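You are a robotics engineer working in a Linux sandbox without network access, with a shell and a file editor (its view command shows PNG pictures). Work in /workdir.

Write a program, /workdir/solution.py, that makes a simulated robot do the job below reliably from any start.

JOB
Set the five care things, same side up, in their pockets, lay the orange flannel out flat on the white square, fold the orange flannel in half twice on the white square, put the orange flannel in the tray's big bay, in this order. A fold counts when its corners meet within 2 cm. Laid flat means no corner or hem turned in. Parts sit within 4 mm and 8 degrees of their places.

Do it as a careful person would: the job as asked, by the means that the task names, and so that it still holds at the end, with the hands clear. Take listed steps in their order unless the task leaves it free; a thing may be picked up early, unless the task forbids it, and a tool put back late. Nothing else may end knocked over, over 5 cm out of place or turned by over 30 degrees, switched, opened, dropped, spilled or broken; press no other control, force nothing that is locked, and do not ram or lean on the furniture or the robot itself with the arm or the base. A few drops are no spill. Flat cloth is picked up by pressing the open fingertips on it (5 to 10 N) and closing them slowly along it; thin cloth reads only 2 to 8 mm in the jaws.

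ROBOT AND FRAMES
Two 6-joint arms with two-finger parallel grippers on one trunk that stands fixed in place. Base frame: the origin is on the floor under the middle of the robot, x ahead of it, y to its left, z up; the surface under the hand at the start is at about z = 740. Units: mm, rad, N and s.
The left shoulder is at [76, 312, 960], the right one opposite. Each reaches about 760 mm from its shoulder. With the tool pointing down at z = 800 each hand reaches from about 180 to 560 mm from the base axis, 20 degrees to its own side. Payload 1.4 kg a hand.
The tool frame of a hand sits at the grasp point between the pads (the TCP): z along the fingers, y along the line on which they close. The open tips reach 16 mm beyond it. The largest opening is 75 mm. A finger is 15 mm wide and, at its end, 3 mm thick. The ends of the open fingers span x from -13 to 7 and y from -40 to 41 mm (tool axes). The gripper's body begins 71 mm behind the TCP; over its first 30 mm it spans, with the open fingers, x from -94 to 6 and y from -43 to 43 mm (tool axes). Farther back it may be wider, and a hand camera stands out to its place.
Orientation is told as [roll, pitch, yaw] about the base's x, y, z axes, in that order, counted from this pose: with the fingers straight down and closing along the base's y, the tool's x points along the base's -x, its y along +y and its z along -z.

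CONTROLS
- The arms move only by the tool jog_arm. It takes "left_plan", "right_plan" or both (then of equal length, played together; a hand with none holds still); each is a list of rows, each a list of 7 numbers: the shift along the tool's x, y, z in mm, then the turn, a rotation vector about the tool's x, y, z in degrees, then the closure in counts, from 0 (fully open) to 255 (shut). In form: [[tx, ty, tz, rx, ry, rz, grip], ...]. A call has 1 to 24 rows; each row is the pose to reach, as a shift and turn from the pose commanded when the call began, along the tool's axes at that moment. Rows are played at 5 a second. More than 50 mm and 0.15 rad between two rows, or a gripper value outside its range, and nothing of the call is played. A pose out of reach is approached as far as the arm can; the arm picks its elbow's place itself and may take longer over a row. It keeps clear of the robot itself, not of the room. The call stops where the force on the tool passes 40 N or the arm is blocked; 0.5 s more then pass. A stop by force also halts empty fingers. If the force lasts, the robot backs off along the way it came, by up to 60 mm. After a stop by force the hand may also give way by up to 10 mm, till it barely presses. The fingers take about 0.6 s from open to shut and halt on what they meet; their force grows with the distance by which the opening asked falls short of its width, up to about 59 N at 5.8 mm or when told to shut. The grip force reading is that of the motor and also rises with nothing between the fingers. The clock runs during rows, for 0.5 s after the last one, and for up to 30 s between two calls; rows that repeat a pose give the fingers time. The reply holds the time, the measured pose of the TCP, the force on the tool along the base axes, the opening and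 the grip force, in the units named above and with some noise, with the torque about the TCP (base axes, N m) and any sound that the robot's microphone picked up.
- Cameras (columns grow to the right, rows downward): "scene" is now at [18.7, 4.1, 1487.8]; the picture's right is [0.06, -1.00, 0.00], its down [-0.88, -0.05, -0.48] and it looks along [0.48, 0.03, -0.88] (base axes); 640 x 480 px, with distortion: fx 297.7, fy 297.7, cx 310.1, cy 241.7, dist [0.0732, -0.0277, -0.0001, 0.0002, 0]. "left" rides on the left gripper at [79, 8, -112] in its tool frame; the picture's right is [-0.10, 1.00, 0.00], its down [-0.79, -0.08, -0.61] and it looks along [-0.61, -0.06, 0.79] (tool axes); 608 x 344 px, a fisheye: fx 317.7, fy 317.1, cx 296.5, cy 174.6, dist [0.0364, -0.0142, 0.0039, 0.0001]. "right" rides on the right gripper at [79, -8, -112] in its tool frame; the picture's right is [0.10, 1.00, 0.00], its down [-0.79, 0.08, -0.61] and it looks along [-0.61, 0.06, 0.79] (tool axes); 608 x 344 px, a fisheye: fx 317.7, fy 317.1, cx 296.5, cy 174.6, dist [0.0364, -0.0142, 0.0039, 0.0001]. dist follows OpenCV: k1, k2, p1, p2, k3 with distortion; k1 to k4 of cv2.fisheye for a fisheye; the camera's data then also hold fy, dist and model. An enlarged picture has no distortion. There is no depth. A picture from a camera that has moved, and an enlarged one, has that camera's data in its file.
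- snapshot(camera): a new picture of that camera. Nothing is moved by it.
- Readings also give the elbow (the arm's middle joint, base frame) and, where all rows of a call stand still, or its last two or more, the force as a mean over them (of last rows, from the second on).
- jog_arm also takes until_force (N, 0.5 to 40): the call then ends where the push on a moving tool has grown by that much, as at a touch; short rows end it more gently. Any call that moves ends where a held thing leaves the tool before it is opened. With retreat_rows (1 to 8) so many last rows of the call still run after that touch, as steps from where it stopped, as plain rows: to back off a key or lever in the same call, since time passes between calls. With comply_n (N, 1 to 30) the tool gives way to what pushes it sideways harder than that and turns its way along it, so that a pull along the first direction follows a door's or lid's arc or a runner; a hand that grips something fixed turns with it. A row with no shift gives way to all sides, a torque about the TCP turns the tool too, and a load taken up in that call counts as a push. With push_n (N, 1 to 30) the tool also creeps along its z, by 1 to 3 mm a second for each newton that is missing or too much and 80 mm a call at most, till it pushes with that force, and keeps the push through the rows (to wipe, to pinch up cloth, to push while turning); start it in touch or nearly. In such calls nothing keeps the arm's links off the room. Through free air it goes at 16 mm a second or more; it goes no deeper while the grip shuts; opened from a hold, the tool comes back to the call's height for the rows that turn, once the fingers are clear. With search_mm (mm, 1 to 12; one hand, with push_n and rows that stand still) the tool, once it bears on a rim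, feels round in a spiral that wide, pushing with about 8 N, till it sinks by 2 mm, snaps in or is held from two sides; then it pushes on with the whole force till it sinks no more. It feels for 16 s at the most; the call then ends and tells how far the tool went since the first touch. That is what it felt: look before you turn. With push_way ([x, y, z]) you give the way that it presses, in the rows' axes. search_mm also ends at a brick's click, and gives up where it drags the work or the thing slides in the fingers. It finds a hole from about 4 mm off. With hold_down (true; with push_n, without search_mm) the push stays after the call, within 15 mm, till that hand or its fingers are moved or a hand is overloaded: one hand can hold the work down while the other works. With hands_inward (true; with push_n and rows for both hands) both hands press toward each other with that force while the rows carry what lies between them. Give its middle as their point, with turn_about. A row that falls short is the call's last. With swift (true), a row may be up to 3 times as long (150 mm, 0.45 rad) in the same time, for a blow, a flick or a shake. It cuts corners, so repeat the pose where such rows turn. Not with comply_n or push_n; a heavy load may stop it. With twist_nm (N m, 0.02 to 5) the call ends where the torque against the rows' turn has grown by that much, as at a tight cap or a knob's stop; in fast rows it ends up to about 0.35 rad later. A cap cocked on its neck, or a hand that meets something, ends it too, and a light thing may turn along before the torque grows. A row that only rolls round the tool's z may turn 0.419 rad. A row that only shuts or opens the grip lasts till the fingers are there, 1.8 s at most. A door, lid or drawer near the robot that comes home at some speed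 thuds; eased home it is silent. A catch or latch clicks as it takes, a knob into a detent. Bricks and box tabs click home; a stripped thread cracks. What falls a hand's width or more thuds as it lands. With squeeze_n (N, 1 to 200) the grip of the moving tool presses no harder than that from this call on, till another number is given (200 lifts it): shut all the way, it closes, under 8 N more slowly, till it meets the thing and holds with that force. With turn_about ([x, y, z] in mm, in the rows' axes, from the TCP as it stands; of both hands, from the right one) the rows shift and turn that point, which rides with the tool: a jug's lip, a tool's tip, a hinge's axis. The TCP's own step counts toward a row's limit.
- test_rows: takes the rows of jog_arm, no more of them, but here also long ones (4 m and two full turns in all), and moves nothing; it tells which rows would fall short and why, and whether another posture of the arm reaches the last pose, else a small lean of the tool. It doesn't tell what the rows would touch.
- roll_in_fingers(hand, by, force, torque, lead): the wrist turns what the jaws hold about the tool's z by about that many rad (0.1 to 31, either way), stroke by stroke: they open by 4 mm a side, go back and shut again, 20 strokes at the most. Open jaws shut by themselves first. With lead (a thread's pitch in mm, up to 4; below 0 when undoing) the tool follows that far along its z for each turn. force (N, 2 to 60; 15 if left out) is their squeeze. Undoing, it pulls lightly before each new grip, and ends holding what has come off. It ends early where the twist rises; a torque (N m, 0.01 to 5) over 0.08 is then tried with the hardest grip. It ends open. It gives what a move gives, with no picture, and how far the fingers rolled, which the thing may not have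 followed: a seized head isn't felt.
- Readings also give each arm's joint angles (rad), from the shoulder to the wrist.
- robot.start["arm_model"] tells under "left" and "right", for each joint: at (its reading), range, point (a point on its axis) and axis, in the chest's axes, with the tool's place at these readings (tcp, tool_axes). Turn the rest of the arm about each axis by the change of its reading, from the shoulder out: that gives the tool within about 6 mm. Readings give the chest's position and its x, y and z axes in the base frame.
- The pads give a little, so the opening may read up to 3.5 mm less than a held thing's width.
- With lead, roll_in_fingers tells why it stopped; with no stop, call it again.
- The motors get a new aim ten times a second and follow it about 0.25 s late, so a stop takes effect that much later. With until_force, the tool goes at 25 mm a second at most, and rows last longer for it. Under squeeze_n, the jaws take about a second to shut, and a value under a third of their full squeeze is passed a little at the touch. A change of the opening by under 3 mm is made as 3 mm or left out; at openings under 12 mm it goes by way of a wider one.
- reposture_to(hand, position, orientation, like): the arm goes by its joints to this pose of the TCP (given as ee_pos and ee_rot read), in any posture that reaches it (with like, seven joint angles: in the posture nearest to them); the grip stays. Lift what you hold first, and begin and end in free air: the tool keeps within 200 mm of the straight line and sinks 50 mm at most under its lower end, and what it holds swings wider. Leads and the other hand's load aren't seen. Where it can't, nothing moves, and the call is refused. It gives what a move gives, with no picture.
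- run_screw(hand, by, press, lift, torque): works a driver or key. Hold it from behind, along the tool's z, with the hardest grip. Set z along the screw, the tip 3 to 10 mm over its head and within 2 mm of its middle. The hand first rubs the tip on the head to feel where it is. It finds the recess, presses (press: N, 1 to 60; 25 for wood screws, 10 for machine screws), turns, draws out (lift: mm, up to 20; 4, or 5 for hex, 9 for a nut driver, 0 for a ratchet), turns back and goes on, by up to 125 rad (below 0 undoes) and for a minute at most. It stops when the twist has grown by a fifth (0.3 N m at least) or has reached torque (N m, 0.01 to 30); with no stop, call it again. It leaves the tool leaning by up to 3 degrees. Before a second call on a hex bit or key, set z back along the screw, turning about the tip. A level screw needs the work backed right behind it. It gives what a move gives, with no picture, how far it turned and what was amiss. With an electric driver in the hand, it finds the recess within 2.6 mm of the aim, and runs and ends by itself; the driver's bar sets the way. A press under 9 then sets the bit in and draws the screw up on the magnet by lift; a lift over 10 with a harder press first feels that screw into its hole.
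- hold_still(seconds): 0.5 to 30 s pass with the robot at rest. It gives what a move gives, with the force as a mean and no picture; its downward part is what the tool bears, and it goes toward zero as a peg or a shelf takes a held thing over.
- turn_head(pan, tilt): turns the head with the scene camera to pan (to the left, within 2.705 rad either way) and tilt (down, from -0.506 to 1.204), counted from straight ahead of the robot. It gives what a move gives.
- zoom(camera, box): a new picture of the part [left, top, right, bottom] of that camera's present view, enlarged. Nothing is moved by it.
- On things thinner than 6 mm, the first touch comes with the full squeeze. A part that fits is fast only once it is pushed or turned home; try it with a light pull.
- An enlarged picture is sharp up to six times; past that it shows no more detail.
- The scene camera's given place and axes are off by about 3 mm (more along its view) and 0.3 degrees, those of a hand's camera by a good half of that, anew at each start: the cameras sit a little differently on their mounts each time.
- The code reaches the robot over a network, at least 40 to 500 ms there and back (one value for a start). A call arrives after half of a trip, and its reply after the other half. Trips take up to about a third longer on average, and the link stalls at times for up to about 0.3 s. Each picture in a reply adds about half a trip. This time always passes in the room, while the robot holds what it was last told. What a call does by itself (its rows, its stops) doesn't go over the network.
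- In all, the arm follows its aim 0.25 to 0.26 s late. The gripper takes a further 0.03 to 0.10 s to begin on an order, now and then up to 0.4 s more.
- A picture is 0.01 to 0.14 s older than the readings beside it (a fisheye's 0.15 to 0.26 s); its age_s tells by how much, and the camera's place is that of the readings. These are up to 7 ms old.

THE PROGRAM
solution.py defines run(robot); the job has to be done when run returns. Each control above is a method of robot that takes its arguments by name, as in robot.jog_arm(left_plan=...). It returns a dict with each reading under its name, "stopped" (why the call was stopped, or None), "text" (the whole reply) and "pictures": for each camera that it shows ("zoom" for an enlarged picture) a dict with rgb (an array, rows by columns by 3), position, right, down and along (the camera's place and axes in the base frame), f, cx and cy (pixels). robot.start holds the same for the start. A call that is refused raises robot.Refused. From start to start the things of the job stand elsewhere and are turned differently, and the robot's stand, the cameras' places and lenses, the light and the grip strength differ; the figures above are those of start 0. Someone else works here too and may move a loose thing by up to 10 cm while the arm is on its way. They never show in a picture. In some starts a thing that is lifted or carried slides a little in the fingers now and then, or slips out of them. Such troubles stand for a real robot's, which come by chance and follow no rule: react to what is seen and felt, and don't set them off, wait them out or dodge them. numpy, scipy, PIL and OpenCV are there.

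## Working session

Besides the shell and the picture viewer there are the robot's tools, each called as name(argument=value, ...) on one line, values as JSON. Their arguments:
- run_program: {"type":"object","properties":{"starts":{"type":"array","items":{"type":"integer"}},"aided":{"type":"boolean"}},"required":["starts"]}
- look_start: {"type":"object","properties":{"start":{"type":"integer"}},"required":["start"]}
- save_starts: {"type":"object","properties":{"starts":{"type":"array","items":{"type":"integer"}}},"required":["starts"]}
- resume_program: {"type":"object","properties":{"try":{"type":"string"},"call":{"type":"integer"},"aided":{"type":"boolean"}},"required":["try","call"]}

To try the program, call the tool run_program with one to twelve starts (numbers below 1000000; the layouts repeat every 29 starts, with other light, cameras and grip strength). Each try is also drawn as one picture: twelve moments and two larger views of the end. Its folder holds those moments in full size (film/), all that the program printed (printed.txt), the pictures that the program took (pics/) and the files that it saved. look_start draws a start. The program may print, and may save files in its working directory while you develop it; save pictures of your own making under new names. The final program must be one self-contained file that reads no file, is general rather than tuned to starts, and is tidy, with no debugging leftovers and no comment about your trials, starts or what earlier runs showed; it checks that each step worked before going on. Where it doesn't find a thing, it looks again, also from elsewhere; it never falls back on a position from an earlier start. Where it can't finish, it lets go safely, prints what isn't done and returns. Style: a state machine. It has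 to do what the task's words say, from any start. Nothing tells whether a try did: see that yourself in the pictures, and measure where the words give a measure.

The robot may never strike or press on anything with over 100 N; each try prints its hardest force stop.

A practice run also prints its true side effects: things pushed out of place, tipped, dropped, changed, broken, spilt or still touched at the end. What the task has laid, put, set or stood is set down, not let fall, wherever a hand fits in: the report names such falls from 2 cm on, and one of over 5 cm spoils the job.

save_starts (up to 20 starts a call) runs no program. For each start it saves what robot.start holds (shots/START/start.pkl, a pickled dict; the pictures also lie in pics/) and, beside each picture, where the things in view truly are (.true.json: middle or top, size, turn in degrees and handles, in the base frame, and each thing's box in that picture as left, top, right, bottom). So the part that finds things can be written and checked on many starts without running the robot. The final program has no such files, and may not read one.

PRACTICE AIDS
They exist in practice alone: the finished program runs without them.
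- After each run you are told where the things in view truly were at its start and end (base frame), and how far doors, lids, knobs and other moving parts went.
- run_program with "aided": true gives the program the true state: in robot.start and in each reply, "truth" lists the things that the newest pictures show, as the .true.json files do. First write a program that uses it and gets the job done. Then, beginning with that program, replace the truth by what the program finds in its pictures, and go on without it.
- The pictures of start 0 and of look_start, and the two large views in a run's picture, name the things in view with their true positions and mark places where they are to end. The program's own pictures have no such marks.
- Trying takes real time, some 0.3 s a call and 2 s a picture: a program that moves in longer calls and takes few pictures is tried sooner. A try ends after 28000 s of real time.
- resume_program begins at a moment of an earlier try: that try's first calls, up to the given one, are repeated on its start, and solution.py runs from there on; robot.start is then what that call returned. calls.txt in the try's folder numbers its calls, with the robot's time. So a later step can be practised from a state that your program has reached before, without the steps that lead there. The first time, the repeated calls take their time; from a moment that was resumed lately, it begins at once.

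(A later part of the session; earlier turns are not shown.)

```bash
cd /workdir && cat src/k_flannel.py src/z_main.py dev/c1.py dev/log0.py dev/main.py
```

```text
def level(point, height=0.0):
    return np.array([point[0], point[1], TABLE + height])


def toward(angle):
    return rot_z(angle)[:, 0]


def angle_of(way):
    return math.atan2(way[1], way[0])


def across(way):
    """The level direction to the left of this one."""
    return np.cross(UP, way)


def enclosed(polygons):
    following = np.roll(polygons, -1, -2)
    return 0.5 * (polygons[..., 0] * following[..., 1] - polygons[..., 1] * following[..., 0]).sum(-1)


class Flannel:
    """The flannel as one picture shows it.

    outline: its edge, laid on the table; rim: the part of that which nothing hides;
    corners: the four that span most of it, near right, far right, far left and near left."""

    SIDE = 252.0
    CORNERS = np.array([[-1, -1, 0], [1, -1, 0], [1, 1, 0], [-1, 1, 0]]) / 2

    def __init__(self, view, height=1.5):
        self.view, mask = view, cloth_mask(view)
        contours = cv2.findContours(cv2.morphologyEx(mask, cv2.MORPH_OPEN, np.ones((3, 3))), cv2.RETR_EXTERNAL, cv2.CHAIN_APPROX_NONE)[0]
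        contours = sorted((c[:, 0].astype(float) for c in contours if len(c) > 120), key=len, reverse=True)
        if not contours:
            raise Trouble("the flannel is not to be seen")
        colours = tints(view)
        grey = np.uint8((colours[..., 1] < -0.13) & (colours[..., 2] < 0) & (mask == 0)) * 255
        hidden = cv2.morphologyEx(grey, cv2.MORPH_OPEN, np.ones((7, 7))) | getattr(view, "hidden", 0)
        pixels = np.vstack(contours)
        self.seen = view.inside(pixels, 3) & (sample(cv2.dilate(hidden, np.ones((9, 9))), pixels) == 0)
        self.points = view.on_plane(pixels, TABLE + height) - UP * height
        self.outline, self.rim = self.points[:len(contours[0])], self.points[self.seen]
        self.area = abs(enclosed(self.outline))
        self.corners = self.widest_corners()
        self.middle = self.corners.mean(0)

    def widest_corners(self):
        hull = cv2.approxPolyDP(cv2.convexHull(np.float32(self.outline[:, :2])), 0.8, True)[:, 0].astype(float)
        if len(hull) < 4:
            raise Trouble("the flannel is not to be seen")
        quads = hull[np.array(list(itertools.combinations(range(len(hull)), 4)))]
        quad = quads[np.abs(enclosed(quads)).argmax()]
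        quad = quad if enclosed(quad) > 0 else quad[::-1]
        quad = max((np.roll(quad, i, 0) for i in range(4)), key=lambda q: (q * self.CORNERS[:, :2]).sum())
        return np.array([level(corner) for corner in quad])

    def edge(self, first, last, reach=14.0):
        """The straight edge near the line between two points: its two ends, and the share of it that is seen."""
        length, way = np.linalg.norm(last - first), unit(last - first)
        s, d = (self.rim - first) @ way / length, (self.rim - first) @ across(way)
        near = (s > 0.05) & (s < 0.95) & (np.abs(d) < reach * 1.5)
        terms, d, ends = np.stack([1 - s[near], s[near]], 1), d[near], np.zeros(2)
        for scale in (reach, reach / 2, reach / 4, 2.0, 1.5):
            weighted = terms.T / (1 + ((d - terms @ ends) / scale) ** 2) ** 2
            ends = np.linalg.solve(weighted @ terms + 0.2 * np.array([[1.1, -1], [-1, 1.1]]), weighted @ d)
        share = len(np.unique((s[near][np.abs(d - terms @ ends) < 3] * 20).astype(int))) / 18
        return first + across(way) * ends[0], last + across(way) * ends[1], share

    def corner(self, near, outward, reach=30.0):
        """The corner near a point that sticks out in the given direction; None if it doesn't show."""
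        close = np.linalg.norm(self.points - near, axis=1) < reach
        best = np.where(close, self.points @ outward, -np.inf).argmax()
        found = close[best] and self.seen[best] and np.linalg.norm(self.points[best] - near) < reach - 3
        return self.points[best] if found else None

    def reach_from(self, point, way):
        """Where a line from the point along the way meets the outline."""
        offsets = self.outline - point
        near = np.abs(offsets @ across(way)) < 8
        if not near.any():
            raise Trouble("the flannel is not where it was")
        return point + way * (offsets[near] @ way).max()

    @property
    def outward(self):
        """For each corner, the way in which it points."""
        corners = self.corners
        return np.array([unit(unit(corners[i] - corners[i - 1]) + unit(corners[i] - corners[i - 3])) for i in range(4)])

    @property
    def turn(self):
        offsets = self.corners - self.middle
        return math.atan2(np.cross(self.CORNERS, offsets)[:, 2].sum(), (self.CORNERS * offsets).sum())

    def slack(self, pair):
        """By how much two corners lie nearer to each other than those of the flat flannel."""
        return np.linalg.norm(np.diff(self.CORNERS[pair], axis=0)) * self.SIDE - np.linalg.norm(np.diff(self.corners[pair], axis=0))

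    def is_flat(self, slack):
        """Whether it lies spread out, short of its full size by no more than the slack."""
        pairs = itertools.combinations(range(4), 2)
        return max(self.slack(list(pair)) for pair in pairs) < slack and self.area > (self.SIDE - slack) ** 2
class Job:
    """The state machine. Each state is a method that gives the next state, or None at the end."""

    LIMITS = {"find": 4, "plan": 60, "troubles": 14}

    def __init__(self, robot):
        self.link = Link(robot)
        self.head, self.hands = Head(self.link), Hands(self.link, None)
        self.table = self.survey = self.step = self.tray_home = None
        self.counts, self.drawn = {}, np.zeros(3)
        self.steps = ["set the care things in their pockets", "lay the flannel out flat", "fold the flannel once",
                      "fold the flannel again", "put the flannel in the bay"]

    def count(self, what, limit, complaint):
        self.counts[what] = self.counts.get(what, 0) + 1
        if self.counts[what] > limit:
            raise Stuck(complaint)

    def run(self):
        state = self.find
        while state:
            note('STATE', state.__name__, self.link.last['time_s'])  #D
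            try:
                state = state()
            except Stuck as reason:
                print(f"Not done: {'; '.join(self.steps)} ({reason}).")
                state = None

    def find(self):
        self.count("find", 3, "the tray or the square is not to be found")
        self.hands.park()
        fixtures = self.head.find_fixtures()
        if fixtures is None:
            return self.find
        self.table = self.hands.table = Table(*fixtures)
        self.survey = Survey(self.head, self.table)
        self.survey.all()
        for arm in self.hands.arms:
            self.hands.calibrate(arm)
        return self.plan

    def look(self):
        self.hands.park()
        self.survey.all()
        return self.plan

    def plan(self):
        self.count("plan", 26, "too many tries")
        things = [thing for thing in self.table.things if not thing.pocket]
        if not things:
            if len(self.table.things) == sum(len(kind.pockets) for kind in KINDS):
                return self.put_tray_back
            self.count("missing", 3, "a care thing is not to be found")
            return self.look
        things.sort(key=lambda thing: KINDS.index(thing.kind.upright))
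        self.step = Planner(self.table, self.hands.arms).next_step(things)
        if self.step is None:
            self.count("no way", 2, "a care thing is out of reach")
            return self.look
        self.hands.park(*[arm for arm in self.hands.arms if arm is not self.step.arm])
        return self.carry if isinstance(self.step, Leg) else self.drag

    def carry(self):
        leg = self.step
        note('LEG', leg.thing.kind.name, leg.arm.side, leg.grasps[0].tilt, leg.grasps[0].across, leg.pocket, leg.thing.T[:2, 3], leg.goal[:2, 3], leg.cost)  #D
        porter = Porter(self.hands, leg)
        try:
            porter.run()
        except Trouble as trouble:
            note('TROUBLE', trouble)  #D
            if porter.hold is None:
                self.table.mishaps.append((porter.origin[:2, 3], leg.headings[0]))
            porter.give_up()
        return self.look

    def drag(self):
        drag, table = self.step, self.table
        note('DRAG', drag.thing and drag.thing.kind.name, drag.on_top, drag.arm.side, drag.tool[:3, 3], drag.tool[:3, 2], drag.shift, drag.outcome[:2, 3])  #D
        if drag.thing:
            table.mishaps.append((drag.thing.T[:2, 3], None))
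            drag.thing.sure = False
        try:
            if drag.on_top:
                self.hands.draw([drag], 5)
            else:
                self.hands.shove(drag)
        except Trouble as trouble:
            note('TROUBLE', trouble)  #D
            return self.look
        if drag.thing:
            drag.thing.T = drag.outcome
            return self.look
        before = table.tray
        table.move_tray(drag.outcome)
        self.look()
        self.drawn += table.tray[:3, 3] - before[:3, 3]
        return self.plan

    def put_tray_back(self):
        if np.linalg.norm(self.drawn) > 25:
            self.step = Planner(self.table, self.hands.arms).tray_back(-self.drawn)
            if self.step:
                return self.drag
            note('CANNOT RESTORE', self.drawn)  #D
        self.steps.pop(0)
        return None


class Stuck(Exception):
    """The job can't be finished."""


def run(robot):
    Job(robot).run()
@guarded
def run(robot):
    j=Job(robot); JOB[:]=[j]; j.run(); j.hands.park(); f=j.folder=Folder(j.hands,j.head); checkpoint('things')
    for i in range(7):
        fl=f.look()
        if not f.on_its_place(fl): f.draw_to_place(fl)
        elif not fl.is_flat(8): f.stretch(fl)
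        else: break
        j.hands.park()
    checkpoint('flat')
    f.fold_once(fl); fl=f.look(); checkpoint('f1')
    f.turn_strip(fl); fl=f.look(); checkpoint('turned'); FILM.append(1); f.fold_again(fl); f.look(); checkpoint('f2')
import pickle, io
LOG=[]; NOTES=[]
_call=Link.call
def _logged(self,name,**k):
    r=_call(self,name,**k)
    rec={a:b for a,b in r.items() if a!='pictures'}
    if r.get('pictures'):
        rec['pictures']={c:{a:b for a,b in p.items() if a!='rgb'} for c,p in r['pictures'].items()}
    LOG.append((name,k,rec))
    return r
Link.call=_logged
def note(*a):
    NOTES.append(f'[{len(LOG)}] '+' '.join(str(np.round(x,2).tolist()) if isinstance(x,(np.ndarray,np.floating,float)) else str(x) for x in a))
def dump(robot,extra=None):
    open('notes.txt','w').write('\n'.join(NOTES)+'\n')
    pickle.dump(({a:b for a,b in robot.start.items() if a!='pictures'},LOG,extra),open('log.pkl','wb'))
def guarded(body):
    def run(robot):
        try: body(robot)
        except Exception:
            import traceback; note(traceback.format_exc()); print('EXC')
        finally: dump(robot)
    return run
def truth_of(r,name):
    return [t for t in r['truth'] if name in t['name']]
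def last_truth():
    for n,k,r in LOG[::-1]:
        if r.get('truth') and r.get('pictures'): return r['truth']
def true_miss(p):
    t=last_truth()
    if not t: return ''
    key=p.kind.name.split()[-1]; tray=[x for x in t if 'care tray' in x['name']]
    c=[x for x in t if key in x['name'] and 'goal' not in x['name']]
    if not c or not tray: return 'no truth'
    T=flat_pose(*tray[0]['centre'][:2],math.radians(tray[0]['yaw']))
    m=min((apply(inverse(T),x['centre'])-[*p.leg.pocket,POCKET_FLOOR+p.kind.height/2] for x in c),key=np.linalg.norm)
    return 'TRUE '+str(m.round(1))
def true_cloth():
    t=last_truth(); c=[x for x in t or [] if 'orange' in x['name'] and 'own_corners' in x]
    if not c: return ''
    C=np.array(c[0]['own_corners']); g=lambda i,j:(C[j]-C[i])[:2].round().astype(int).tolist()
    if np.linalg.norm(C[0]-C[2])<90: return f'TRUE2 max {max(np.linalg.norm(a-b) for a in C for b in C):.0f} rel {g(0,1)} {g(0,2)} {g(0,3)} at {C[0].round().tolist()}'
    if np.linalg.norm(C[0]-C[1])<70: return f'TRUE1 gaps {g(0,1)} {g(3,2)} at {C[[0,3]].round().tolist()}'
    return 'TRUE '+str(C[:,:2].round().astype(int).tolist())
JOB=[]; BASE=[0]
def checkpoint(name):
    job=JOB[0]; robot=job.link.robot; job.link.robot=None
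    import sys,types
    class P(pickle.Pickler):
        def persistent_id(s,o):
            if isinstance(o,Kind): return ('kind',KINDS.index(o.upright),o.upright.lying.index(o) if o is not o.upright else -1)
        def reducer_override(s,o):
            if type(o).__name__ in globals() and globals()[type(o).__name__] is type(o) and hasattr(o,'__dict__') and type(o).__name__!='Rotation':
                return (types.SimpleNamespace,(),{**o.__dict__,'_cls':type(o).__name__})
            return NotImplemented
    P(open(f'ck_{name}.pkl','wb')).dump(job); job.link.robot=robot; note('checkpoint',name,BASE[0]+len(LOG))
def resume(robot,path):
    import types
    class U(pickle.Unpickler):
        def persistent_load(s,p): return KINDS[p[1]] if p[2]<0 else KINDS[p[1]].lying[p[2]]
        def find_class(s,m,n): return Box if n=='SimpleNamespace' else super().find_class(m,n)
    class Box:
        def __setstate__(s,d): d=dict(d); s.__class__=globals()[d.pop('_cls')]; s.__dict__.update(d)
    job=U(open(path,'rb')).load(); job.link.robot=robot; JOB[:]=[job]; return job
def snap(p,r=110):
    JOB[0].head.close_up([level(p)+[x,y,0] for x in (-r*.75,r*.75) for y in (-r,r)]); note('snap',true_cloth())
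def variant(first):
    import glob,os
    return int(os.path.basename(sorted(glob.glob('/workdir/runs/*'))[-1])[:3])-first
def own():
    JOB[0].head.overview()
    return np.array([x for x in last_truth() if 'orange' in x['name'] and 'own_corners' in x][0]['own_corners'])
def tipshot(arm,r=40):
    v=arm.picture(); u=v.project(arm.tip[None])[0]
    JOB[0].link.call('zoom',camera=arm.side,box=[int(u[0]-r*4/3),int(u[1]-r),int(u[0]+r*4/3),int(u[1]+r)])
def let_go(self):
    L=self.left; L.set_opening(24,4,2); L.move(shifted(L.tool,[-22,0,6]),shifted(L.tool,[-25,0,50]),step=8); self.hands.park()
FILM=[]
def resume_any(robot,pattern):
    import glob
    p=np.array(list(robot.start['pictures'].values())[0]['position']); best=None
    for path in glob.glob('/workdir/runs/'+pattern):
        j=resume(robot,path); d=np.linalg.norm((inverse(j.head.error)@j.head.wide.T)[:3,3]-p)
        if best is None or d<best[0]: best=(d,path)
    note('resumed',best[1][14:],best[0]); return resume(robot,best[1])
def peek(arm,p,r=80):
    v=arm.picture(); u=v.project(np.array(p)[None])[0]; u=np.clip(u,[r,r],[608-r,344-r])
    JOB[0].link.call('zoom',camera=arm.side,box=[int(u[0]-r),int(u[1]-r),int(u[0]+r),int(u[1]+r)])
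def wall(arm,p,along,name,r=60):
    v=arm.picture(); u=v.project(np.array(p)[None]+UP*8)[0]; u=np.clip(u,[r,r],[608-r,344-r])
    z=View(JOB[0].link.call('zoom',camera=arm.side,box=[int(u[0]-r),int(u[1]-r),int(u[0]+r),int(u[1]+r)])['pictures']['zoom'])
    z.T=v.T@inverse(v.read@v.mount)@z.T
    G=p+np.arange(-36,36,.25)[None,:,None]*along+np.arange(26,-10,-.25)[:,None,None]*UP
    im=np.ascontiguousarray(from_above(z,z.rgb,G)); im[104,::20]=255; im[100:108,::40]=255; im[::4,144]=255
    cv2.imwrite(f'w_{name}.png',im[...,::-1])
run=guarded(run)
```

```bash
cd /workdir && cat src/e_arm.py src/i_hands.py
```

```text
class Trouble(Exception):
    """A step could not be done."""


def counts(opening):
    return float(np.clip(255 * (1 - opening / 75.0), 0, 255))


TIP = np.array([3.0, 0.0, 16.0])


def tips_at(point, yaw, tilt=0.0):
    """The tool's pose with the middle between the fingertips at the point."""
    R = tool_axes(yaw, tilt)
    return pose(R, np.asarray(point, float) - R @ TIP)


class Arm:
    """One arm. Its readings are off by unknown joint and mount errors, which it learns from its
    camera; all poses given to it and by it are the corrected ones."""

    SPREAD = np.array([0.03] * 6 + [7.0] * 3 + [2.0] * 3 + [0.003] * 3)
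    FRICTION = np.array([0.002, 0.006, 0.005, 0.009, 0.01, 0.01])

    def __init__(self, link, side):
        self.link, self.side = link, side
        self.sign = 1 if side == "left" else -1
        self.kin = Kinematics(link.last, side)
        self.errors = np.zeros(len(self.SPREAD))
        self.sightings = []
        self.aim = self.read()
        self.mount = inverse(self.aim) @ View(link.last["pictures"][side]).T
        self.grip = counts(self.opening)
        self.offset, self.sense, self.table_colour = np.zeros(6), np.ones(6), None
        self.adrift, self.creep = False, -UP

    @property
    def opening(self):
        return self.link.last[self.side + "_opening"]

    @property
    def joints(self):
        return np.array(self.link.last[self.side + "_joint angles"])[self.kin.used]

    @property
    def force(self):
        last = self.link.last
        return np.array(last.get(self.side + "_mean force", last[self.side + "_contact_force"]))

    @property
    def torque(self):
        return np.array(self.link.last[self.side + "_ft_torque"])

    @property
    def tip(self):
        return apply(self.tool, TIP)

    def down(self):
        """The way down, in the axes of the next call's rows."""
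        return (-self.aim[2, :3]).round(4).tolist()

    def read(self):
        return reading_pose(self.link.last, self.side)

    def allow_for_creep(self):
        """A push moves the commanded pose on by a length that only the readings show."""
        self.aim = shifted(self.aim, self.creep * (self.creep @ (self.read()[:3, 3] - self.aim[:3, 3])))

    def renew_aim(self):
        """Stops and pushes leave the commanded pose uncertain; a move to a pose named outright makes it known again."""
        like = np.array(self.link.last[self.side + "_joint angles"], float)
        angles = Rotation.from_matrix(self.aim[:3, :3] @ TOOL_DOWN).as_euler("xyz")
        try:
            self.link.call("reposture_to", hand=self.side, position=self.aim[:3, 3].tolist(), orientation=angles.tolist(),
                           like=like.tolist())
        except self.link.robot.Refused as refusal:
            note('REFUSED', refusal)  #D
            return
        self.adrift = False

    def sag(self, q):
        """How the wrist gives under the gripper's weight."""
        T, points, axes = self.kin.chain(q)
        moments = (np.cross(points[5] + 40 * T[:3, 2] - points, -UP) * axes).sum(1)
        return moments * np.array([0, 0, 0, 8e-5, 4e-5, 0])

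    def correction(self, q, errors, sag=None):
        sag = self.sag(q) if sag is None else sag
        return pose(np.eye(3), errors[6:9]) @ self.kin.forward(q + errors[:6] + sag) @ inverse(self.kin.forward(q))

    @property
    def tool(self):
        return self.correction(self.joints, self.errors) @ self.read()

    def true_mount(self, errors):
        return nudged(self.mount, errors[9:])

    def picture(self):
        """A picture from the hand's camera, with its best known pose and the gripper masked."""
        view = View(self.link.call("snapshot", camera=self.side)["pictures"][self.side])
        view.joints, view.read = self.joints, view.T @ inverse(self.mount)
        view.mount = self.mount
        view.hidden = gripper_mask(view, self.opening)
        view.table = self.table_colour = table_colour(view, self.table_colour)
        self.place(view)
        return view

    def place(self, view):
        view.tool = self.correction(view.joints, self.errors) @ view.read
        view.T = view.tool @ self.true_mount(self.errors)

    def learn(self, view, camera, info):
        """Take in a measured camera pose (info: its weight, for shifts and turns about the tool)."""
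        spread = np.linalg.inv(info + 1e-6 * np.eye(6)) * 2 + np.diag([0.7] * 3 + [0.002] * 3) ** 2
        weight = np.linalg.cholesky(np.linalg.inv(spread)).T
        self.sightings.append((view.joints, self.sag(view.joints), view.read, camera, view.tool[:3, 3], weight))
        self.sightings = self.sightings[:8] + self.sightings[8:][-14:]
        for _ in range(2):
            info, pull = np.diag(self.SPREAD ** -2), -self.errors / self.SPREAD ** 2
            for q, sag, read, camera, about, weight in self.sightings:
                tool = self.correction(q, self.errors, sag) @ read
                expected = tool @ self.true_mount(self.errors)
                step = camera @ inverse(expected)
                miss = weight @ np.concatenate([apply(step, about) - about, rotvec(step[:3, :3])])
                R, lever = tool[:3, :3], about - expected[:3, 3]
                J = np.zeros((6, len(self.errors)))
                J[:, :6] = self.kin.jacobian(q + self.errors[:6])[1]
                J[:3, 6:9], J[:3, 9:12], J[3:, 12:] = np.eye(3), R, R
                J[:3, 12:] = np.cross(R.T, lever).T
                J = weight @ J
                trust = 1 / (1 + miss @ miss / 36) if len(self.sightings) > 3 else 1.0
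                info += trust * J.T @ J
                pull += trust * J.T @ miss
            self.errors = self.errors + np.linalg.solve(info, pull)

    def joints_for(self, goal):
        """The joint readings at which the tool truly stands at the goal, or None."""
        q = self.kin.solve(shifted(goal, -self.errors[6:9]), 0.1)
        if q is None:
            return None
        q = q - self.errors[:6] - self.sag(q)
        return q if q[2] > 0.3 and self.kin.within(q, 0.015) else None

    def bearing(self, point):
        return math.atan2(point[1] - self.kin.foot[1], point[0] - self.kin.foot[0])

    def easy_joints(self, goal, bend=0.55):
        """The joint angles at the goal if it is in reach with room to spare in the elbow and the wrist."""
        q = self.kin.solve(shifted(goal, -self.errors[6:9]))
        if q is None:
            return None
        q = q - self.errors[:6]
        return q if q[2] > bend and self.kin.within(q, 0.07) else None

    def comfortable(self, goal, bend=0.62):
        return self.easy_joints(goal, bend) is not None

    def least_tilt(self, points, yaw, most=0.85, least=0.0):
        """The smallest tilt about the level closing line at which the fingertips reach all the points."""
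        for tilt in np.arange(least, most + 0.01, 0.05):
            if all(self.comfortable(tips_at(p, yaw, tilt)) for p in points):
                return tilt
        return None

    def aim_joints(self):
        q = self.kin.solve(self.aim, 0.1)
        return self.joints if q is None else q

    def true_pose(self, q):
        return self.correction(q, self.errors) @ self.kin.forward(q)

    def path(self, goals, step, count=None, after=None):
        """Joint readings along straight lines through the goals, about `step` mm apart."""
        q0 = self.aim_joints() if after is None else after
        p0 = self.true_pose(q0)[:3, 3]
        rows = []
        for goal in goals:
            q1 = self.need_joints(goal)
            turns = [self.kin.forward(q0 + (q1 - q0) * s)[:3, :3] for s in np.linspace(0, 1, 5)]
            turn = 4 * max(np.linalg.norm(rotvec(a.T @ b)) for a, b in zip(turns, turns[1:]))
            n = count or max(1, math.ceil(np.linalg.norm(goal[:3, 3] - p0) / step), math.ceil(turn / min(0.13, step / 200)))
            for s in np.arange(1, n) / n:
                q = q0 + (q1 - q0) * s
                R = self.true_pose(q)[:3, :3]
                straight = self.joints_for(pose(R, p0 + (goal[:3, 3] - p0) * s))
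                rows.append(q if straight is None else straight)
            rows.append(q1)
            q0, p0 = q1, goal[:3, 3]
        return rows

    def poses(self, path):
        """The poses to command for a path, split where a step would be too long for one row."""
        poses, q0, T0 = [], self.aim_joints(), self.aim
        for q in path:
            T = self.kin.forward(q)
            n = max(math.ceil(np.linalg.norm(T[:3, 3] - T0[:3, 3]) / 47),
                    math.ceil(np.linalg.norm(rotvec(T0[:3, :3].T @ T[:3, :3])) / 0.14))
            poses += [self.kin.forward(q0 + (q - q0) * i / n) for i in range(1, n)] + [T]
            q0, T0 = q, T
        return poses

    def rows(self, poses, grips=None):
        grips = [self.grip] * len(poses) if grips is None else grips
        steps = [inverse(self.aim) @ T for T in poses]
        return [[round(float(v), 3) for v in (*D[:3, 3], *np.degrees(rotvec(D[:3, :3])), g)] for D, g in zip(steps, grips)]

    def play(self, poses, grips=None, **options):
        """Command the poses; gives the reason for a stop, if any."""
        return play(self.link, {self: (poses, grips)}, **options)

    def move(self, *goals, step=40.0, rest=0, lead=0.0, **options):
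        path = self.path(goals, step, after=self.aim_joints() - lead)
        poses = self.poses([q + lead for q in path])
        return self.play(poses + poses[-1:] * rest, **options)

    def need_joints(self, goal):
        q = self.joints_for(goal)
        if q is None:
            raise Trouble(f"the {self.side} hand does not reach {np.round(goal[:3, 3])}")
        return q

    def settle(self, goal, onward, tolerance=1.0, tries=4):
        """Come to rest right on the goal, about to go on toward the pose `onward`.

        Friction holds each joint back from its command by an amount that stays the same as long as
        it moves the same way. So the arm takes a run-up, and learns by how much the command must lead."""
        target = self.need_joints(goal)
        way = self.need_joints(between(goal, onward, 10 / np.linalg.norm(onward[:3, 3] - goal[:3, 3]))) - target
        self.sense = np.where(np.abs(way) > 0.0008, np.sign(way), self.sense)
        run_up = self.sense * np.maximum(np.abs(way) * 1.3, self.FRICTION * 2 + 0.005)
        for attempt in range(tries):
            stopped = self.play(self.poses([target + self.lead - run_up * s for s in (1, 1, 0.6, 0.3, 0.1, 0, 0, 0, 0)]))
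            if stopped:
                raise Trouble(stopped)
            reached = self.kin.solve(self.read(), 0.1)
            miss = inverse(goal) @ self.tool
            note('settle', miss[:3, 3], np.degrees(rotvec(miss[:3, :3])), (self.lead * 1000).round(), ((target - reached) * 1000).round(1), self.sense)  #D
            if reached is None or np.linalg.norm(miss[:2, 3]) + 0.4 * abs(miss[2, 3]) + 50 * np.linalg.norm(rotvec(miss[:3, :3])) < tolerance:
                return
            self.offset = self.offset + np.clip(target - reached, -0.03, 0.03) * (0.9 if attempt == 0 else 0.6)

    @property
    def lead(self):
        return self.offset + self.FRICTION * self.sense

    def glide(self, start, goal, step=5.0, rest=2, **options):
        """Go on in a straight line from where the arm has settled."""
        n = max(1, math.ceil(np.linalg.norm(goal[:3, 3] - start[:3, 3]) / step))
        path = [self.need_joints(between(start, goal, min(1, i / n))) + self.lead for i in range(1, n + 1 + rest)]
        return self.play(self.poses(path), **options)

    def set_opening(self, opening, rows=1, rest=1, **options):
        grips = list(np.linspace(self.grip, counts(opening), rows + 1)[1:]) + [counts(opening)] * rest
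        return self.play([self.aim] * len(grips), grips, **options)


def play(link, plans, **options):
    """Play the poses and grips of one arm or of both together, in as many calls as it takes."""
    length = max(len(poses) for poses, _ in plans.values())
    for first in range(0, length, 24):
        rows, ends = {}, {}
        for arm, (poses, grips) in plans.items():
            take = [min(i, len(poses) - 1) for i in range(first, min(length, first + 24))]
            rows[arm.side + "_plan"] = arm.rows([poses[i] for i in take], grips and [grips[i] for i in take])
            ends[arm] = poses[take[-1]]
        reply = link.call("jog_arm", **rows, **options)
        stopped = reply["stopped"] or ("a row fell short" if "hand out of reach" in reply["text"] else None)
        for arm, end in ends.items():
            arm.grip, arm.adrift = rows[arm.side + "_plan"][-1][6], arm.adrift or bool(stopped) or "push_n" in options
            if "push_n" in options:
                arm.creep = arm.aim[:3, :3] @ options["push_way"]
            arm.aim = arm.read() if stopped else end
            if "push_n" in options:
                arm.allow_for_creep()
        if stopped:
            return stopped
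    return None


class Link:
    """The calls to the robot, and its newest readings."""

    def __init__(self, robot):
        self.robot, self.last = robot, robot.start

    def call(self, name, **arguments):
        reply = getattr(self.robot, name)(**arguments)
        if "left_ee_pos" in reply:
            self.last = reply
        return reply
class Hands:
    """Moves of the two arms over the table, and what they learn from their own cameras."""

    TRAVEL = 85.0

    def __init__(self, link, table):
        self.link, self.table = link, table
        self.left, self.right = self.arms = [Arm(link, "left"), Arm(link, "right")]

    @staticmethod
    def parking(arm):
        return pose(tool_axes(arm.sign * 0.6), [225, arm.sign * 565, TABLE + 215])

    @staticmethod
    def lowest(arm, T):
        return apply(T, hand_points(arm.opening))[:, 2].min() - TABLE

    def raised(self, arm, T, height):
        """The pose lifted till no part of the hand is below the height, and drawn in if that is out of reach."""
        lift = UP * max(0.0, height - self.lowest(arm, T))
        inward = unit([*(arm.kin.foot - T[:2, 3]), 0])
        for draw in (0, 15, 30, 50, 80, 120):
            for pitch in (0, 0.15, 0.3, 0.5):
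                goal = nudged(T, [*(lift + inward * draw), *(np.cross(UP, inward) * pitch)])
                if arm.easy_joints(goal, 0.4) is not None:
                    return goal
        return T

    def way_to(self, arm, goal, height=TRAVEL):
        """Poses that lead the empty hand up, across and down to the goal."""
        here = arm.tool
        first, last = self.raised(arm, here, height), self.raised(arm, goal, height)
        a, b = arm.need_joints(first), arm.need_joints(last)
        across = [arm.true_pose(a + (b - a) * s) for s in np.linspace(0, 1, 2 + int(np.abs(b - a).max() / 0.3))[1:-1]]
        return [first] + [self.raised(arm, T, height) for T in across] + [last, goal]

    def travel(self, goals, rest=0, height=TRAVEL):
        """Take one empty hand, or both, to their goals."""
        plans = {}
        for arm, goal in goals.items():
            *way, end = self.way_to(arm, goal, height)
            path = arm.path(way, 45)
            plans[arm] = (arm.poses(path + arm.path([end], 20, after=path[-1])), None)
        stopped = play(self.link, {arm: (poses + poses[-1:] * rest, None) for arm, (poses, _) in plans.items()})
        if stopped:
            raise Trouble(stopped)

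    def park(self, *arms):
        """Take the hands aside, the one that is farther out first."""
        for arm in sorted(arms or self.arms, key=lambda arm: -arm.tip[0]):
            if np.linalg.norm(arm.tool[:3, 3] - self.parking(arm)[:3, 3]) > 40:
                self.travel({arm: self.parking(arm)}, 1)
                if arm.adrift:
                    arm.renew_aim()

    @staticmethod
    def back_off(arm, length):
        """Draw the fingers back along themselves, and a little up."""
        arm.play([shifted(arm.aim, (UP * 10 - arm.aim[:3, 2] * length) * s) for s in np.linspace(0.25, 1, 4)])

    def together(self, ways, step, rest=0, **options):
        """Move the hands through their goals in step with each other; gives the reason for a stop, if any."""
        count = max(math.ceil(len(arm.path(way, step)) / len(way)) for arm, way in ways.items())
        plans = {arm: arm.poses(arm.path(way, step, count)) for arm, way in ways.items()}
        return play(self.link, {arm: (poses + poses[-1:] * rest, None) for arm, poses in plans.items()}, **options)

    def press(self, tools, force, rows=8):
        """Take the hands to just over these poses and press their fingertips down. Gives the options that keep the push."""
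        for arm in sorted(tools, key=lambda arm: tools[arm][0, 3]):
            self.travel({arm: shifted(tools[arm], UP * 12)}, 3)
        options = dict(push_n=force, push_way=[0, 0, 1] if len(tools) > 1 else [*tools][0].down())
        aims = {arm: shifted(arm.aim, (tool[:3, 3] - arm.tool[:3, 3]) * [0.8, 0.8, 0]) for arm, tool in tools.items()}
        stopped = play(self.link, {arm: ([aim] * rows, None) for arm, aim in aims.items()}, **options)
        note('pressed', stopped, *[(arm.tip - apply(tool, TIP), arm.force) for arm, tool in tools.items()])  #D
        if stopped:
            raise Trouble(stopped)
        return options

    def draw(self, drags, force):
        """Press with the fingertips of one hand or of both, draw them along the table and lift them."""
        for drag in drags:
            drag.arm.grip = counts(drag.opening)
        options = self.press({drag.arm: drag.tool for drag in drags}, force)
        ends = {drag.arm: shifted(drag.tool, drag.shift + UP * (drag.arm.tool[2, 3] - drag.tool[2, 3])) for drag in drags}
        stopped = self.together({arm: [end] for arm, end in ends.items()}, 8, 3, **options)
        note('drawn', stopped, *[(arm.tool[:3, 3] - end[:3, 3], arm.force) for arm, end in ends.items()])  #D
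        self.lift_off(ends, 55)

    def lift_off(self, arms, height):
        """End a push by going straight up."""
        rises = [*np.arange(8, height, 12), height, height]
        stopped = play(self.link, {arm: ([shifted(arm.aim, UP * rise) for rise in rises], None) for arm in arms})
        for arm in arms:
            arm.allow_for_creep()
        return stopped

    def shove(self, drag):
        """Lower the fingertips behind something, push it along the table and take them away."""
        arm, above = drag.arm, shifted(drag.tool, UP * 30)
        arm.grip = counts(drag.opening)
        self.travel({arm: above})
        arm.settle(above, drag.tool, 3.0, 2)
        view = arm.picture()
        if drag.thing is None:
            self.sight_tray(arm, view)
        elif fit_thing(view, drag.thing.kind, drag.thing.T, (6, 6, 4, 0.02, 0.02, 0.15), 7.0)[1] < 0.3:
            raise Trouble(f"the {drag.thing.kind.name} is not where it was")
        arm.glide(above, drag.tool, until_force=8)
        note('behind', arm.tool[:3, 3] - drag.tool[:3, 3], self.link.last['stopped'])  #D
        if arm.tool[2, 3] - drag.tool[2, 3] < 7:
            arm.move(shifted(drag.tool, drag.shift), step=8, rest=3, lead=arm.offset, until_force=18 if drag.thing else 32)
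        note('shoved', arm.tool[:3, 3] - drag.tool[:3, 3] - drag.shift, self.link.last['stopped'], arm.force)  #D
        back = -unit(drag.shift) * 9
        arm.play([shifted(arm.aim, back + UP * h) for h in (0, 0, 12, 30)])

    def sight_tray(self, arm, view):
        camera = self.sight(arm, view, Edges())
        if camera is None:
            raise Trouble("the tray is not where it was")
        return camera

    def sight(self, arm, view, tape=TAPE, rough=False):
        """Measure the camera's pose against the tray and the square, and learn from it.
        Gives the measured pose, or None if too little of them was matched."""
        table = self.table
        hidden = hide_things(view, table.things, 12 if rough else 5)
        hidden |= cloth_mask(view, 4)

        def model(_, camera):
            return tape.moved(table.square) + tray_edges(table.tray, camera).moved(table.tray)

        def camera(x):
            return nudged(view.T, x, view.tool[:3, 3])

        spread = np.array([8, 8, 8, 0.06, 0.06, 0.06]) * (1 if rough else 0.4)
        reaches = (20, 16, 12) * rough + (10, 7, 5, 4, 3, 2, 1.5, 1, 1)
        x, info, share, count = fit_edges([(view, model, hidden)], lambda x, _: (np.eye(4), camera(x)), np.zeros(6),
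                                          lambda x: x / spread, reaches)
        note('sight', arm.side, x[:3], np.degrees(x[3:]), share, count)  #D
        if share < (0.55 if len(tape) else 0.4) or count < 60:
            return None
        measured = camera(x)
        arm.learn(view, measured, info)
        arm.place(view)
        return measured

    def calibrate(self, arm):
        """Look at the tray and the square from several postures, to learn the arm's errors."""
        square, tray = self.table.square[:3, 3], self.table.tray[:3, 3]
        own, other = (square, tray) if arm is self.left else (tray, square)
        middle = (2 * square + tray) / 3 if arm is self.left else (2 * square + tray) / 3 - [60, 0, 0]
        stations = [(own, 0, 0, 170), (own, -1.0, 0, 120), (own, 1.0, 0.1, 120), (own, 0.2, 0.45, 100),
                    (middle, 0.9 * arm.sign, 0, 110), (middle, -0.5 * arm.sign, 0.3, 110), (own, -0.3, -0.1, 150),
                    (own, 0.5, 0.2, 190), (own, -0.5, 0.2, 140)]
        for target, roll, tilt, height in stations:
            heading = arm.bearing(target) + roll
            goal = pose(tool_axes(heading, tilt), target + rot_z(heading) @ [-70 - 150 * tilt, 0, height])
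            inward = unit([*(arm.kin.foot - goal[:2, 3]), 0])
            goals = [shifted(goal, inward * d) for d in range(0, 200, 25)]
            goal = next((T for T in goals if arm.comfortable(T) and T[0, 3] > 230), None)
            if goal is not None and len(arm.sightings) < 6:
                self.travel({arm: goal}, 4, 100)
                self.sight(arm, arm.picture(), rough=len(arm.sightings) < 3)
        self.park(arm)
        if len(arm.sightings) < 3:
            raise Trouble(f"the {arm.side} hand's camera does not find the tray or the square")
```

```bash
cd /workdir && cat src/b_kin.py src/f_scene.py; sed -n 530,560p dev/logger.py
```

```text
class Kinematics:
    """One arm's chain of six turning joints, in the base frame."""

    def __init__(self, start, side):
        model = start["arm_model"][side]
        self.used = [i for i, axis in enumerate(model["axis"]) if np.linalg.norm(axis) > 0.5]
        u, _, vt = np.linalg.svd(np.array(start["chest axes"], float).T)
        chest = pose(u @ vt, start["chest position"])
        self.at = np.array(model["at"])[self.used]
        self.range = np.array(model["range"])[self.used]
        self.points = apply(chest, np.array(model["point"])[self.used])
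        self.axes = np.array([unit(a) for a in np.array(model["axis"])[self.used]]) @ chest[:3, :3].T
        u, _, vt = np.linalg.svd(np.array(model["tool_axes"], float).T)
        self.home = chest @ pose(u @ vt, model["tcp"])
        self.foot = self.points[0, :2]
        self.wrist = self.points[4] + self.axes[4] * ((self.points[5] - self.points[4]) @ self.axes[4])
        self.wrist_sense = np.sign(self.axes[1] @ np.cross(self.axes[4], self.axes[5]))

    def chain(self, q):
        """The tool's pose, and each joint's point and axis, at the joint angles q."""
        T, points, axes = np.eye(4), [], []
        for angle, point, axis in zip(q - self.at, self.points, self.axes):
            points.append(apply(T, point))
            axes.append(T[:3, :3] @ axis)
            R = rot(axis * angle)
            T = T @ pose(R, point - R @ point)
        return T @ self.home, np.array(points), np.array(axes)

    def forward(self, q):
        return self.chain(q)[0]

    def jacobian(self, q):
        T, points, axes = self.chain(q)
        return T, np.hstack([np.cross(axes, T[:3, 3] - points), axes]).T

    def solve(self, goal, excess=0.0):
        """The joint angles that reach the pose with the elbow up, or None. The second to fourth
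        joints are parallel, and the last two meet in the wrist."""
        (a1, n, a3, a4, a5, a6), (p1, p2, p3, p4) = self.axes, self.points[:4]
        move = goal @ inverse(self.home)
        wrist = apply(move, self.wrist)
        d1 = angle_about(a1, self.wrist - p1, wrist - p1)
        back = rot(-a1 * d1)
        R, wrist = back @ move[:3, :3], p1 + back @ (wrist - p1)
        d5 = (math.asin(np.clip(n @ R @ a6, -1, 1)) - math.asin(n @ a6)) * self.wrist_sense
        R5 = rot(a5 * d5)
        pitch = angle_about(n, R5 @ a6, R @ a6)
        Rn = rot(n * pitch)
        d6 = angle_about(a6, a5, R5.T @ Rn.T @ R @ a5)
        span = wrist - Rn @ (self.wrist - p4) - p2
        upper, fore = p3 - p2, p4 - p3
        cosine = (span @ span - upper @ upper - fore @ fore) / (2 * math.sqrt((upper @ upper) * (fore @ fore)))
        if abs(cosine) > 1:
            return None
        bend = math.acos(cosine) - angle_about(n, upper, fore)
        d2 = angle_about(n, upper + rot(n * bend) @ fore, span)
        q = self.at + [d1, d2, bend * (n @ a3), (pitch - d2 - bend) * (n @ a4), d5, d6]
        middle = self.range.mean(1)
        q = middle + wrap(q - middle)
        return q if self.within(q, -excess) else None

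    def within(self, q, margin):
        return (q > self.range[:, 0] + margin).all() and (q < self.range[:, 1] - margin).all()


def angle_about(axis, a, b):
    """The turn about the axis that takes a toward b."""
    cross = (a[1] * b[2] - a[2] * b[1], a[2] * b[0] - a[0] * b[2], a[0] * b[1] - a[1] * b[0])
    return math.atan2(axis @ cross, a @ b - (a @ axis) * (b @ axis))


def reading_pose(reply, side):
    R = Rotation.from_euler("xyz", reply[side + "_ee_rot"]).as_matrix() @ TOOL_DOWN
    return pose(R, reply[side + "_ee_pos"])


def tool_axes(yaw, tilt=0.0, lean=0.0):
    """Fingers down, turned by yaw, then pointed forward by tilt and to the left by lean."""
    return rot_z(yaw) @ rot([lean, 0, 0]) @ rot([0, -tilt, 0]) @ TOOL_DOWN
def table_colour(view, otherwise=None):
    """The log colour of the blue table in a picture, if it shows enough of it."""
    colours = np.log(view.rgb[::3, ::3].reshape(-1, 3) + 4.0)
    blue = colours[(colours[:, 2] - colours[:, 0] > 0.25) & (colours[:, 1] > 3.4)]
    return np.median(blue, 0) if len(blue) > 1500 or otherwise is None else otherwise


def tints(view):
    """Red against green, blue against green and brightness, as logs, less those of the table."""
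    if not hasattr(view, "tints"):
        c = np.log(cv2.GaussianBlur(view.rgb.astype(np.float32), (0, 0), 0.7) + 4) - np.float32(view.table)
        view.tints = np.dstack([c[..., 0] - c[..., 1], c[..., 2] - c[..., 1], c[..., 1]])
    return view.tints


def likeness(colours, tint, spread=(0.08, 0.09, 0.3)):
    """How near colours are to a range of tints, given by its two ends."""
    first, last = np.float32(tint) / np.float32(spread)
    off, span = colours / np.float32(spread) - first, last - first
    off = off - np.clip(off @ span / (span @ span), 0, 1)[..., None] * span
    return np.exp(-0.5 * (off ** 2).sum(-1))


def cloth_mask(view, grow=0):
    colours = tints(view)
    mask = (colours[..., 0] > 0.6) & (colours[..., 1] < -0.68) & (colours[..., 0] - colours[..., 1] > 1.32)
    return cv2.dilate(np.uint8(mask) * 255, np.ones((2 * grow + 1,) * 2))


def ground_grid(low, high, z, step):
    x, y = np.meshgrid(np.arange(low[0], high[0], step), np.arange(low[1], high[1], step), indexing="ij")
    return np.dstack([x, y, np.full_like(x, z)])


def from_above(view, image, grid):
    """What an image of the view shows at the points of a grid; nought where they are out of sight."""
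    pixels = view.project(grid)
    seen = view.inside(pixels, 0) & ((grid - view.T[:3, 3]) @ view.T[:3, 2] > 0)
    values = sample(image, pixels)
    values[~seen] = 0
    return values


def best_places(image, grid, size, corner, yaws, count, band=(-np.inf, -1.0), ring=(3.0, 11.0)):
    """Where a rounded rectangle is best filled (in a band of distances from its outline) and ringed by nothing."""
    step = grid[1, 0, 0] - grid[0, 0, 0]
    half = step * math.ceil((math.hypot(*size[:2]) / 2 + ring[1]) / step)
    patch = ground_grid((-half, -half), (half + step / 2, half + step / 2), 0, step)
    scores = []
    for yaw in yaws:
        d = plan_distance(patch @ rot_z(yaw), size, corner)
        inner, outer = (d > band[0]) & (d < band[1]), (d > ring[0]) & (d < ring[1])
        kernel = np.float32(inner / inner.sum() - 0.8 * outer / outer.sum())
        scores.append(cv2.filter2D(image, -1, kernel, borderType=cv2.BORDER_CONSTANT))
    score, turn, places = np.max(scores, 0), np.argmax(scores, 0), []
    for _ in range(count):
        i = np.unravel_index(score.argmax(), score.shape)
        places.append((float(score[i]), grid[i][0], grid[i][1], yaws[turn[i]]))
        score[np.linalg.norm(grid - grid[i], axis=-1) < max(size[:2]) * 0.6] = -1
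    return places


def likely_places(view, kind, low, high, count, base=0.0, step=2.0):
    """Poses within a region at which the picture has the colour and shape of the kind's top."""
    grid = ground_grid(low, high, TABLE + base + kind.height - 2, step)
    image = likeness(from_above(view, tints(view), grid), kind.tint)
    yaws = [0.0] if kind.round else np.arange(0, math.pi, math.pi / 24)
    return [flat_pose(x, y, yaw, TABLE + base)
            for score, x, y, yaw in best_places(image, grid, kind.size - 3, kind.corner - 1.5, yaws, count) if score > 0.06]


def fit_thing(view, kind, guess, spread=(6, 6, 0.01, 1e-4, 1e-4, 0.15), reach=5.0, above=-1.0, axes=np.eye(3)):
    """Fit a thing's pose to a picture; gives the pose and how well it matches (0 to 1).
    spread: how far it may be off the guess, along and about the given axes."""
    scale = view.f[0] / np.linalg.norm(guess[:3, 3] - view.T[:3, 3])
    reaches = [max(1.0, scale * reach * share) for share in (1, 0.7, 0.5, 0.3, 0.2, 0.12, 0.1)]
    views = [(view, lambda thing, camera: kind.edges(thing, camera, above), getattr(view, "hidden", None))]
    middle = apply(guess, [0, 0, kind.grip])
    x, _, share, count = fit_edges(views, lambda x, i: (nudged(guess, x, middle), view.T), np.zeros(6),
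                                   lambda x: (x.reshape(2, 3) @ axes).ravel() / spread, reaches)
    T = nudged(guess, x, middle)
    top = ground_grid((-0.3, -0.3), (0.31, 0.31), 1, 0.1).reshape(-1, 3) * kind.size
    colour = np.median(from_above(view, tints(view), apply(T, top)), 0)
    shade = 1.5 if view.model == "fisheye" else 0.45
    tint = min(1.0, 2 * float(likeness(colour, kind.tint, (0.13, 0.13, shade))))
    return T, share * tint * min(1.0, count / 25)


class Head:
    """The scene camera."""

    TABLE_LOW, TABLE_HIGH = (190.0, -720.0), (900.0, 720.0)

    def __init__(self, link):
        self.link, self.error, self.wide = link, np.eye(4), None

    def overview(self):
        self.wide = View(self.link.call("snapshot", camera="scene")["pictures"]["scene"])
        self.wide.T = self.error @ self.wide.T
        self.wide.table = table_colour(self.wide)
        return self.wide

    def close_up(self, points):
        """An enlarged picture that shows all these points."""
        pixels = self.wide.project(np.asarray(points, float))
        low, high = pixels.min(0), pixels.max(0)
        half = min(79, math.ceil(max(14, *((high - low) / [8, 6] + 1)))) * np.array([4, 3])
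        middle = np.clip((low + high) / 2, half, [640, 480] - half).round()
        box = [int(v) for v in (*(middle - half), *(middle + half))]
        view = View(self.link.call("zoom", camera="scene", box=box)["pictures"]["zoom"])
        view.T, view.table = self.error @ view.T, self.wide.table
        return view

    def close_up_of(self, T, size, margin=20):
        return self.close_up(apply(T, [[x * (size[0] / 2 + margin), y * (size[1] / 2 + margin), 10]
                                       for x in (-1, 1) for y in (-1, 1)]))

    def guess_tray(self):
        grid = ground_grid(self.TABLE_LOW, self.TABLE_HIGH, TABLE + 14, 5.0)
        image = likeness(from_above(self.wide, tints(self.wide), grid), TRAY_TINT, (0.09, 0.12, 0.5))
        _, x, y, yaw = best_places(image, grid, TRAY_SIZE, 8, np.radians(np.arange(0, 180, 3.0)), 1, ring=(5, 25))[0]
        return flat_pose(x, y, yaw)

    def guess_square(self):
        grid = ground_grid(self.TABLE_LOW, self.TABLE_HIGH, TABLE, 4.0)
        bright = cv2.morphologyEx(np.log(self.wide.rgb.min(2) + np.float32(4)), cv2.MORPH_TOPHAT, np.ones((7, 7)))
        image = np.minimum(from_above(self.wide, bright, grid), 0.5)
        size = (SQUARE_OUTER, SQUARE_OUTER)
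        _, x, y, yaw = best_places(image, grid, size, 0, np.radians(np.arange(-45, 45, 2.5)), 1, (-9, 2), (8, 16))[0]
        return flat_pose(x, y, yaw)

    @staticmethod
    def fit_flat(view, model, guess, reaches=(16, 12, 8, 6, 4, 3, 2, 1.5, 1), hidden=None):
        start = np.array([guess[0, 3], guess[1, 3], yaw_of(guess)])
        x, _, share, _ = fit_edges([(view, model, hidden)], lambda x, i: (flat_pose(*x), view.T), start,
                                   lambda x: (x - start) / [20, 20, 0.2], reaches)
        return flat_pose(*x), share

    def find_tray(self):
        """The tray's pose, how well it matches, and the picture it was fitted in."""
        guess = self.guess_tray()
        view = self.close_up_of(guess, TRAY_SIZE, 30)
        fits = [self.fit_flat(view, tray_edges, guess @ pose(rot_z(turn), [0, 0, 0])) for turn in (0, math.pi)]
        return (*max(fits, key=lambda fit: fit[1]), view)

    def tape_edges(self, square, _):
        """The tape's edges, but for those behind the robot's own platform."""
        return TAPE[apply(square, TAPE.points)[:, 0] > self.TABLE_LOW[0] + 5]

    def find_square(self):
        guess = self.guess_square()
        view = self.close_up_of(guess, (SQUARE_OUTER, SQUARE_OUTER), 30)
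        view.hidden = cloth_mask(view, 3)
        fits = [self.fit_flat(view, self.tape_edges, shifted(guess, [x, 0, 0]), (6, 4, 3, 2, 1.5, 1), view.hidden)
                for x in (0, -7, 7, -14, 14, -21, 21)]
        return (*max(fits, key=lambda fit: fit[1]), view)

    def find_fixtures(self):
        """The poses of the tray and of the square, or None. Their known sizes correct the camera's tilt and height."""
        self.overview()
        tray, tray_share, tray_view = self.find_tray()
        square, square_share, square_view = self.find_square()
        note('fixtures', tray[:2, 3], tray_share, square[:2, 3], math.degrees(yaw_of(square)), square_share)  #D
        if tray_share < 0.45 or square_share < 0.45:
            return None
        views = [(tray_view, tray_edges, None), (square_view, self.tape_edges, square_view.hidden)]
        start = np.array([*tray[:2, 3], yaw_of(tray), *square[:2, 3], yaw_of(square), 0, 0, 0])
        pivot = (tray[:3, 3] + square[:3, 3]) / 2

        def camera_error(x):
            return nudged(np.eye(4), [0, 0, x[6], x[7], x[8], 0], pivot)

        x = fit_edges(views, lambda x, i: (flat_pose(*x[3 * i:3 * i + 3]), camera_error(x) @ views[i][0].T), start,
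                      lambda x: (x - start) / [10, 10, 0.1, 10, 10, 0.1, 4, 0.005, 0.005], (2, 1.5, 1, 1))[0]
        self.error = camera_error(x) @ self.error
        note('camera', x[:2], x[3:5], math.degrees(x[5]), x[6], np.degrees(x[7:]))  #D
        return flat_pose(*x[:3]), flat_pose(*x[3:6])
    for k in (.5,1):
        A.move(*[at(x) for x in np.arange(k,k0+.01,-.0625)[::-1]],step=14,rest=2); k0=k; C=b.look()
    b.snap(A); gaps('held',C,d); b.extra=(d,w)
    if rel:
        release(b,[A],16); T=A.tool
        A.move(pose(T[:3,:3],T[:3,3]+d*30+UP*22),step=8); A.move(pose(T[:3,:3],T[:3,3]+d*20+UP*90)); park(A); C=b.look(); gaps('gaps2',C,d)
    return C
def hold(a,p,yaw,tilt,lean,F=3):
    a.grip=255; a.move(G(p,60,yaw,tilt,lean)); a.move(G(p,18,yaw,tilt,lean),step=10,rest=2)
    a.play([a.aim]*8,push_n=F,push_way=downway(a),hold_down=True); note('hold',tip(a)-P(p,0),a.force)
def unhold(a):
    T=a.tool; a.move(lowered(T,-25),step=8); a.move(lowered(T,-80)); park(a)
def under(b,edge,h,op=40,dep=42,z=3,depth=25,s=1,rise=0):
    A=b.R; ah=math.atan2(h[1],h[0]); dep=D(dep); A.grip=counts(op)
    A.move(scoop(edge-h*20,60,ah,dep,op,s)); A.move(scoop(edge-h*18,10,ah,dep,op,s),step=10,rest=2)
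    A.move(scoop(edge-h*15,z,ah,dep,op,s),step=4,rest=2); note('low',A.force,tip(A))
    for k in (.4,1):
        A.move(scoop(edge+h*depth*k,z+rise*(k<1),ah,dep,op,s),step=4,rest=2); C=b.look(); b.snap(A)
    ps=[A.kin.forward(A.joints_for(scoop(edge+h*depth,z,ah,dep,o,s))) for o in np.linspace(op,5,7)]
    A.play(ps+ps[-1:]*2,[counts(o) for o in np.linspace(op,0,7)]+[255]*2); note('clamp',A.opening); C=b.look(); b.snap(A); gaps('clamped',C,h)
def to_bay(b,bay,head,s=-1,dep=62,lift=135,run=110,inset=38,endz=16,hang=115):
    A=b.R; bay=P(bay,0); z0=A.tool[:3,2]; h0=math.atan2(z0[1],z0[0]); p=P(tip(A),0); h=dirv(head); dep=D(dep)
    A.move(scoop(p+dirv(h0)*5,40,h0,D(48),4,s),scoop(p+dirv(h0)*30,90,h0,D(52),4,s),scoop(p+dirv(h0)*40,lift,h0,D(52),4,s),step=12,rest=2); C=b.look(); gaps('hang',C,dirv(h0)); note('z',C[:,2])
    q=bay-h*inset
    A.move(scoop(q+h*run,lift+10,head,D(48),4,s),step=20,rest=4); C=b.look(bay); gaps('hang',C,h); note('at',(C-tip(A))@h,C[:,2])
    A.move(*[scoop(q+h*run*(1-k),endz+(hang-endz)*z,head,D(48)+(dep-D(48))*k,4,s) for k,z in ARC],step=10,rest=2); C=b.look(bay); gaps('held',C,h)
    release(b,[A],22); T=A.tool
    A.move(pose(T[:3,:3],T[:3,3]-h*22+UP*24),step=8); A.move(pose(T[:3,:3],T[:3,3]-h*30+UP*90)); park(A); C=b.look(bay); gaps('gaps3',C,h); return C
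```

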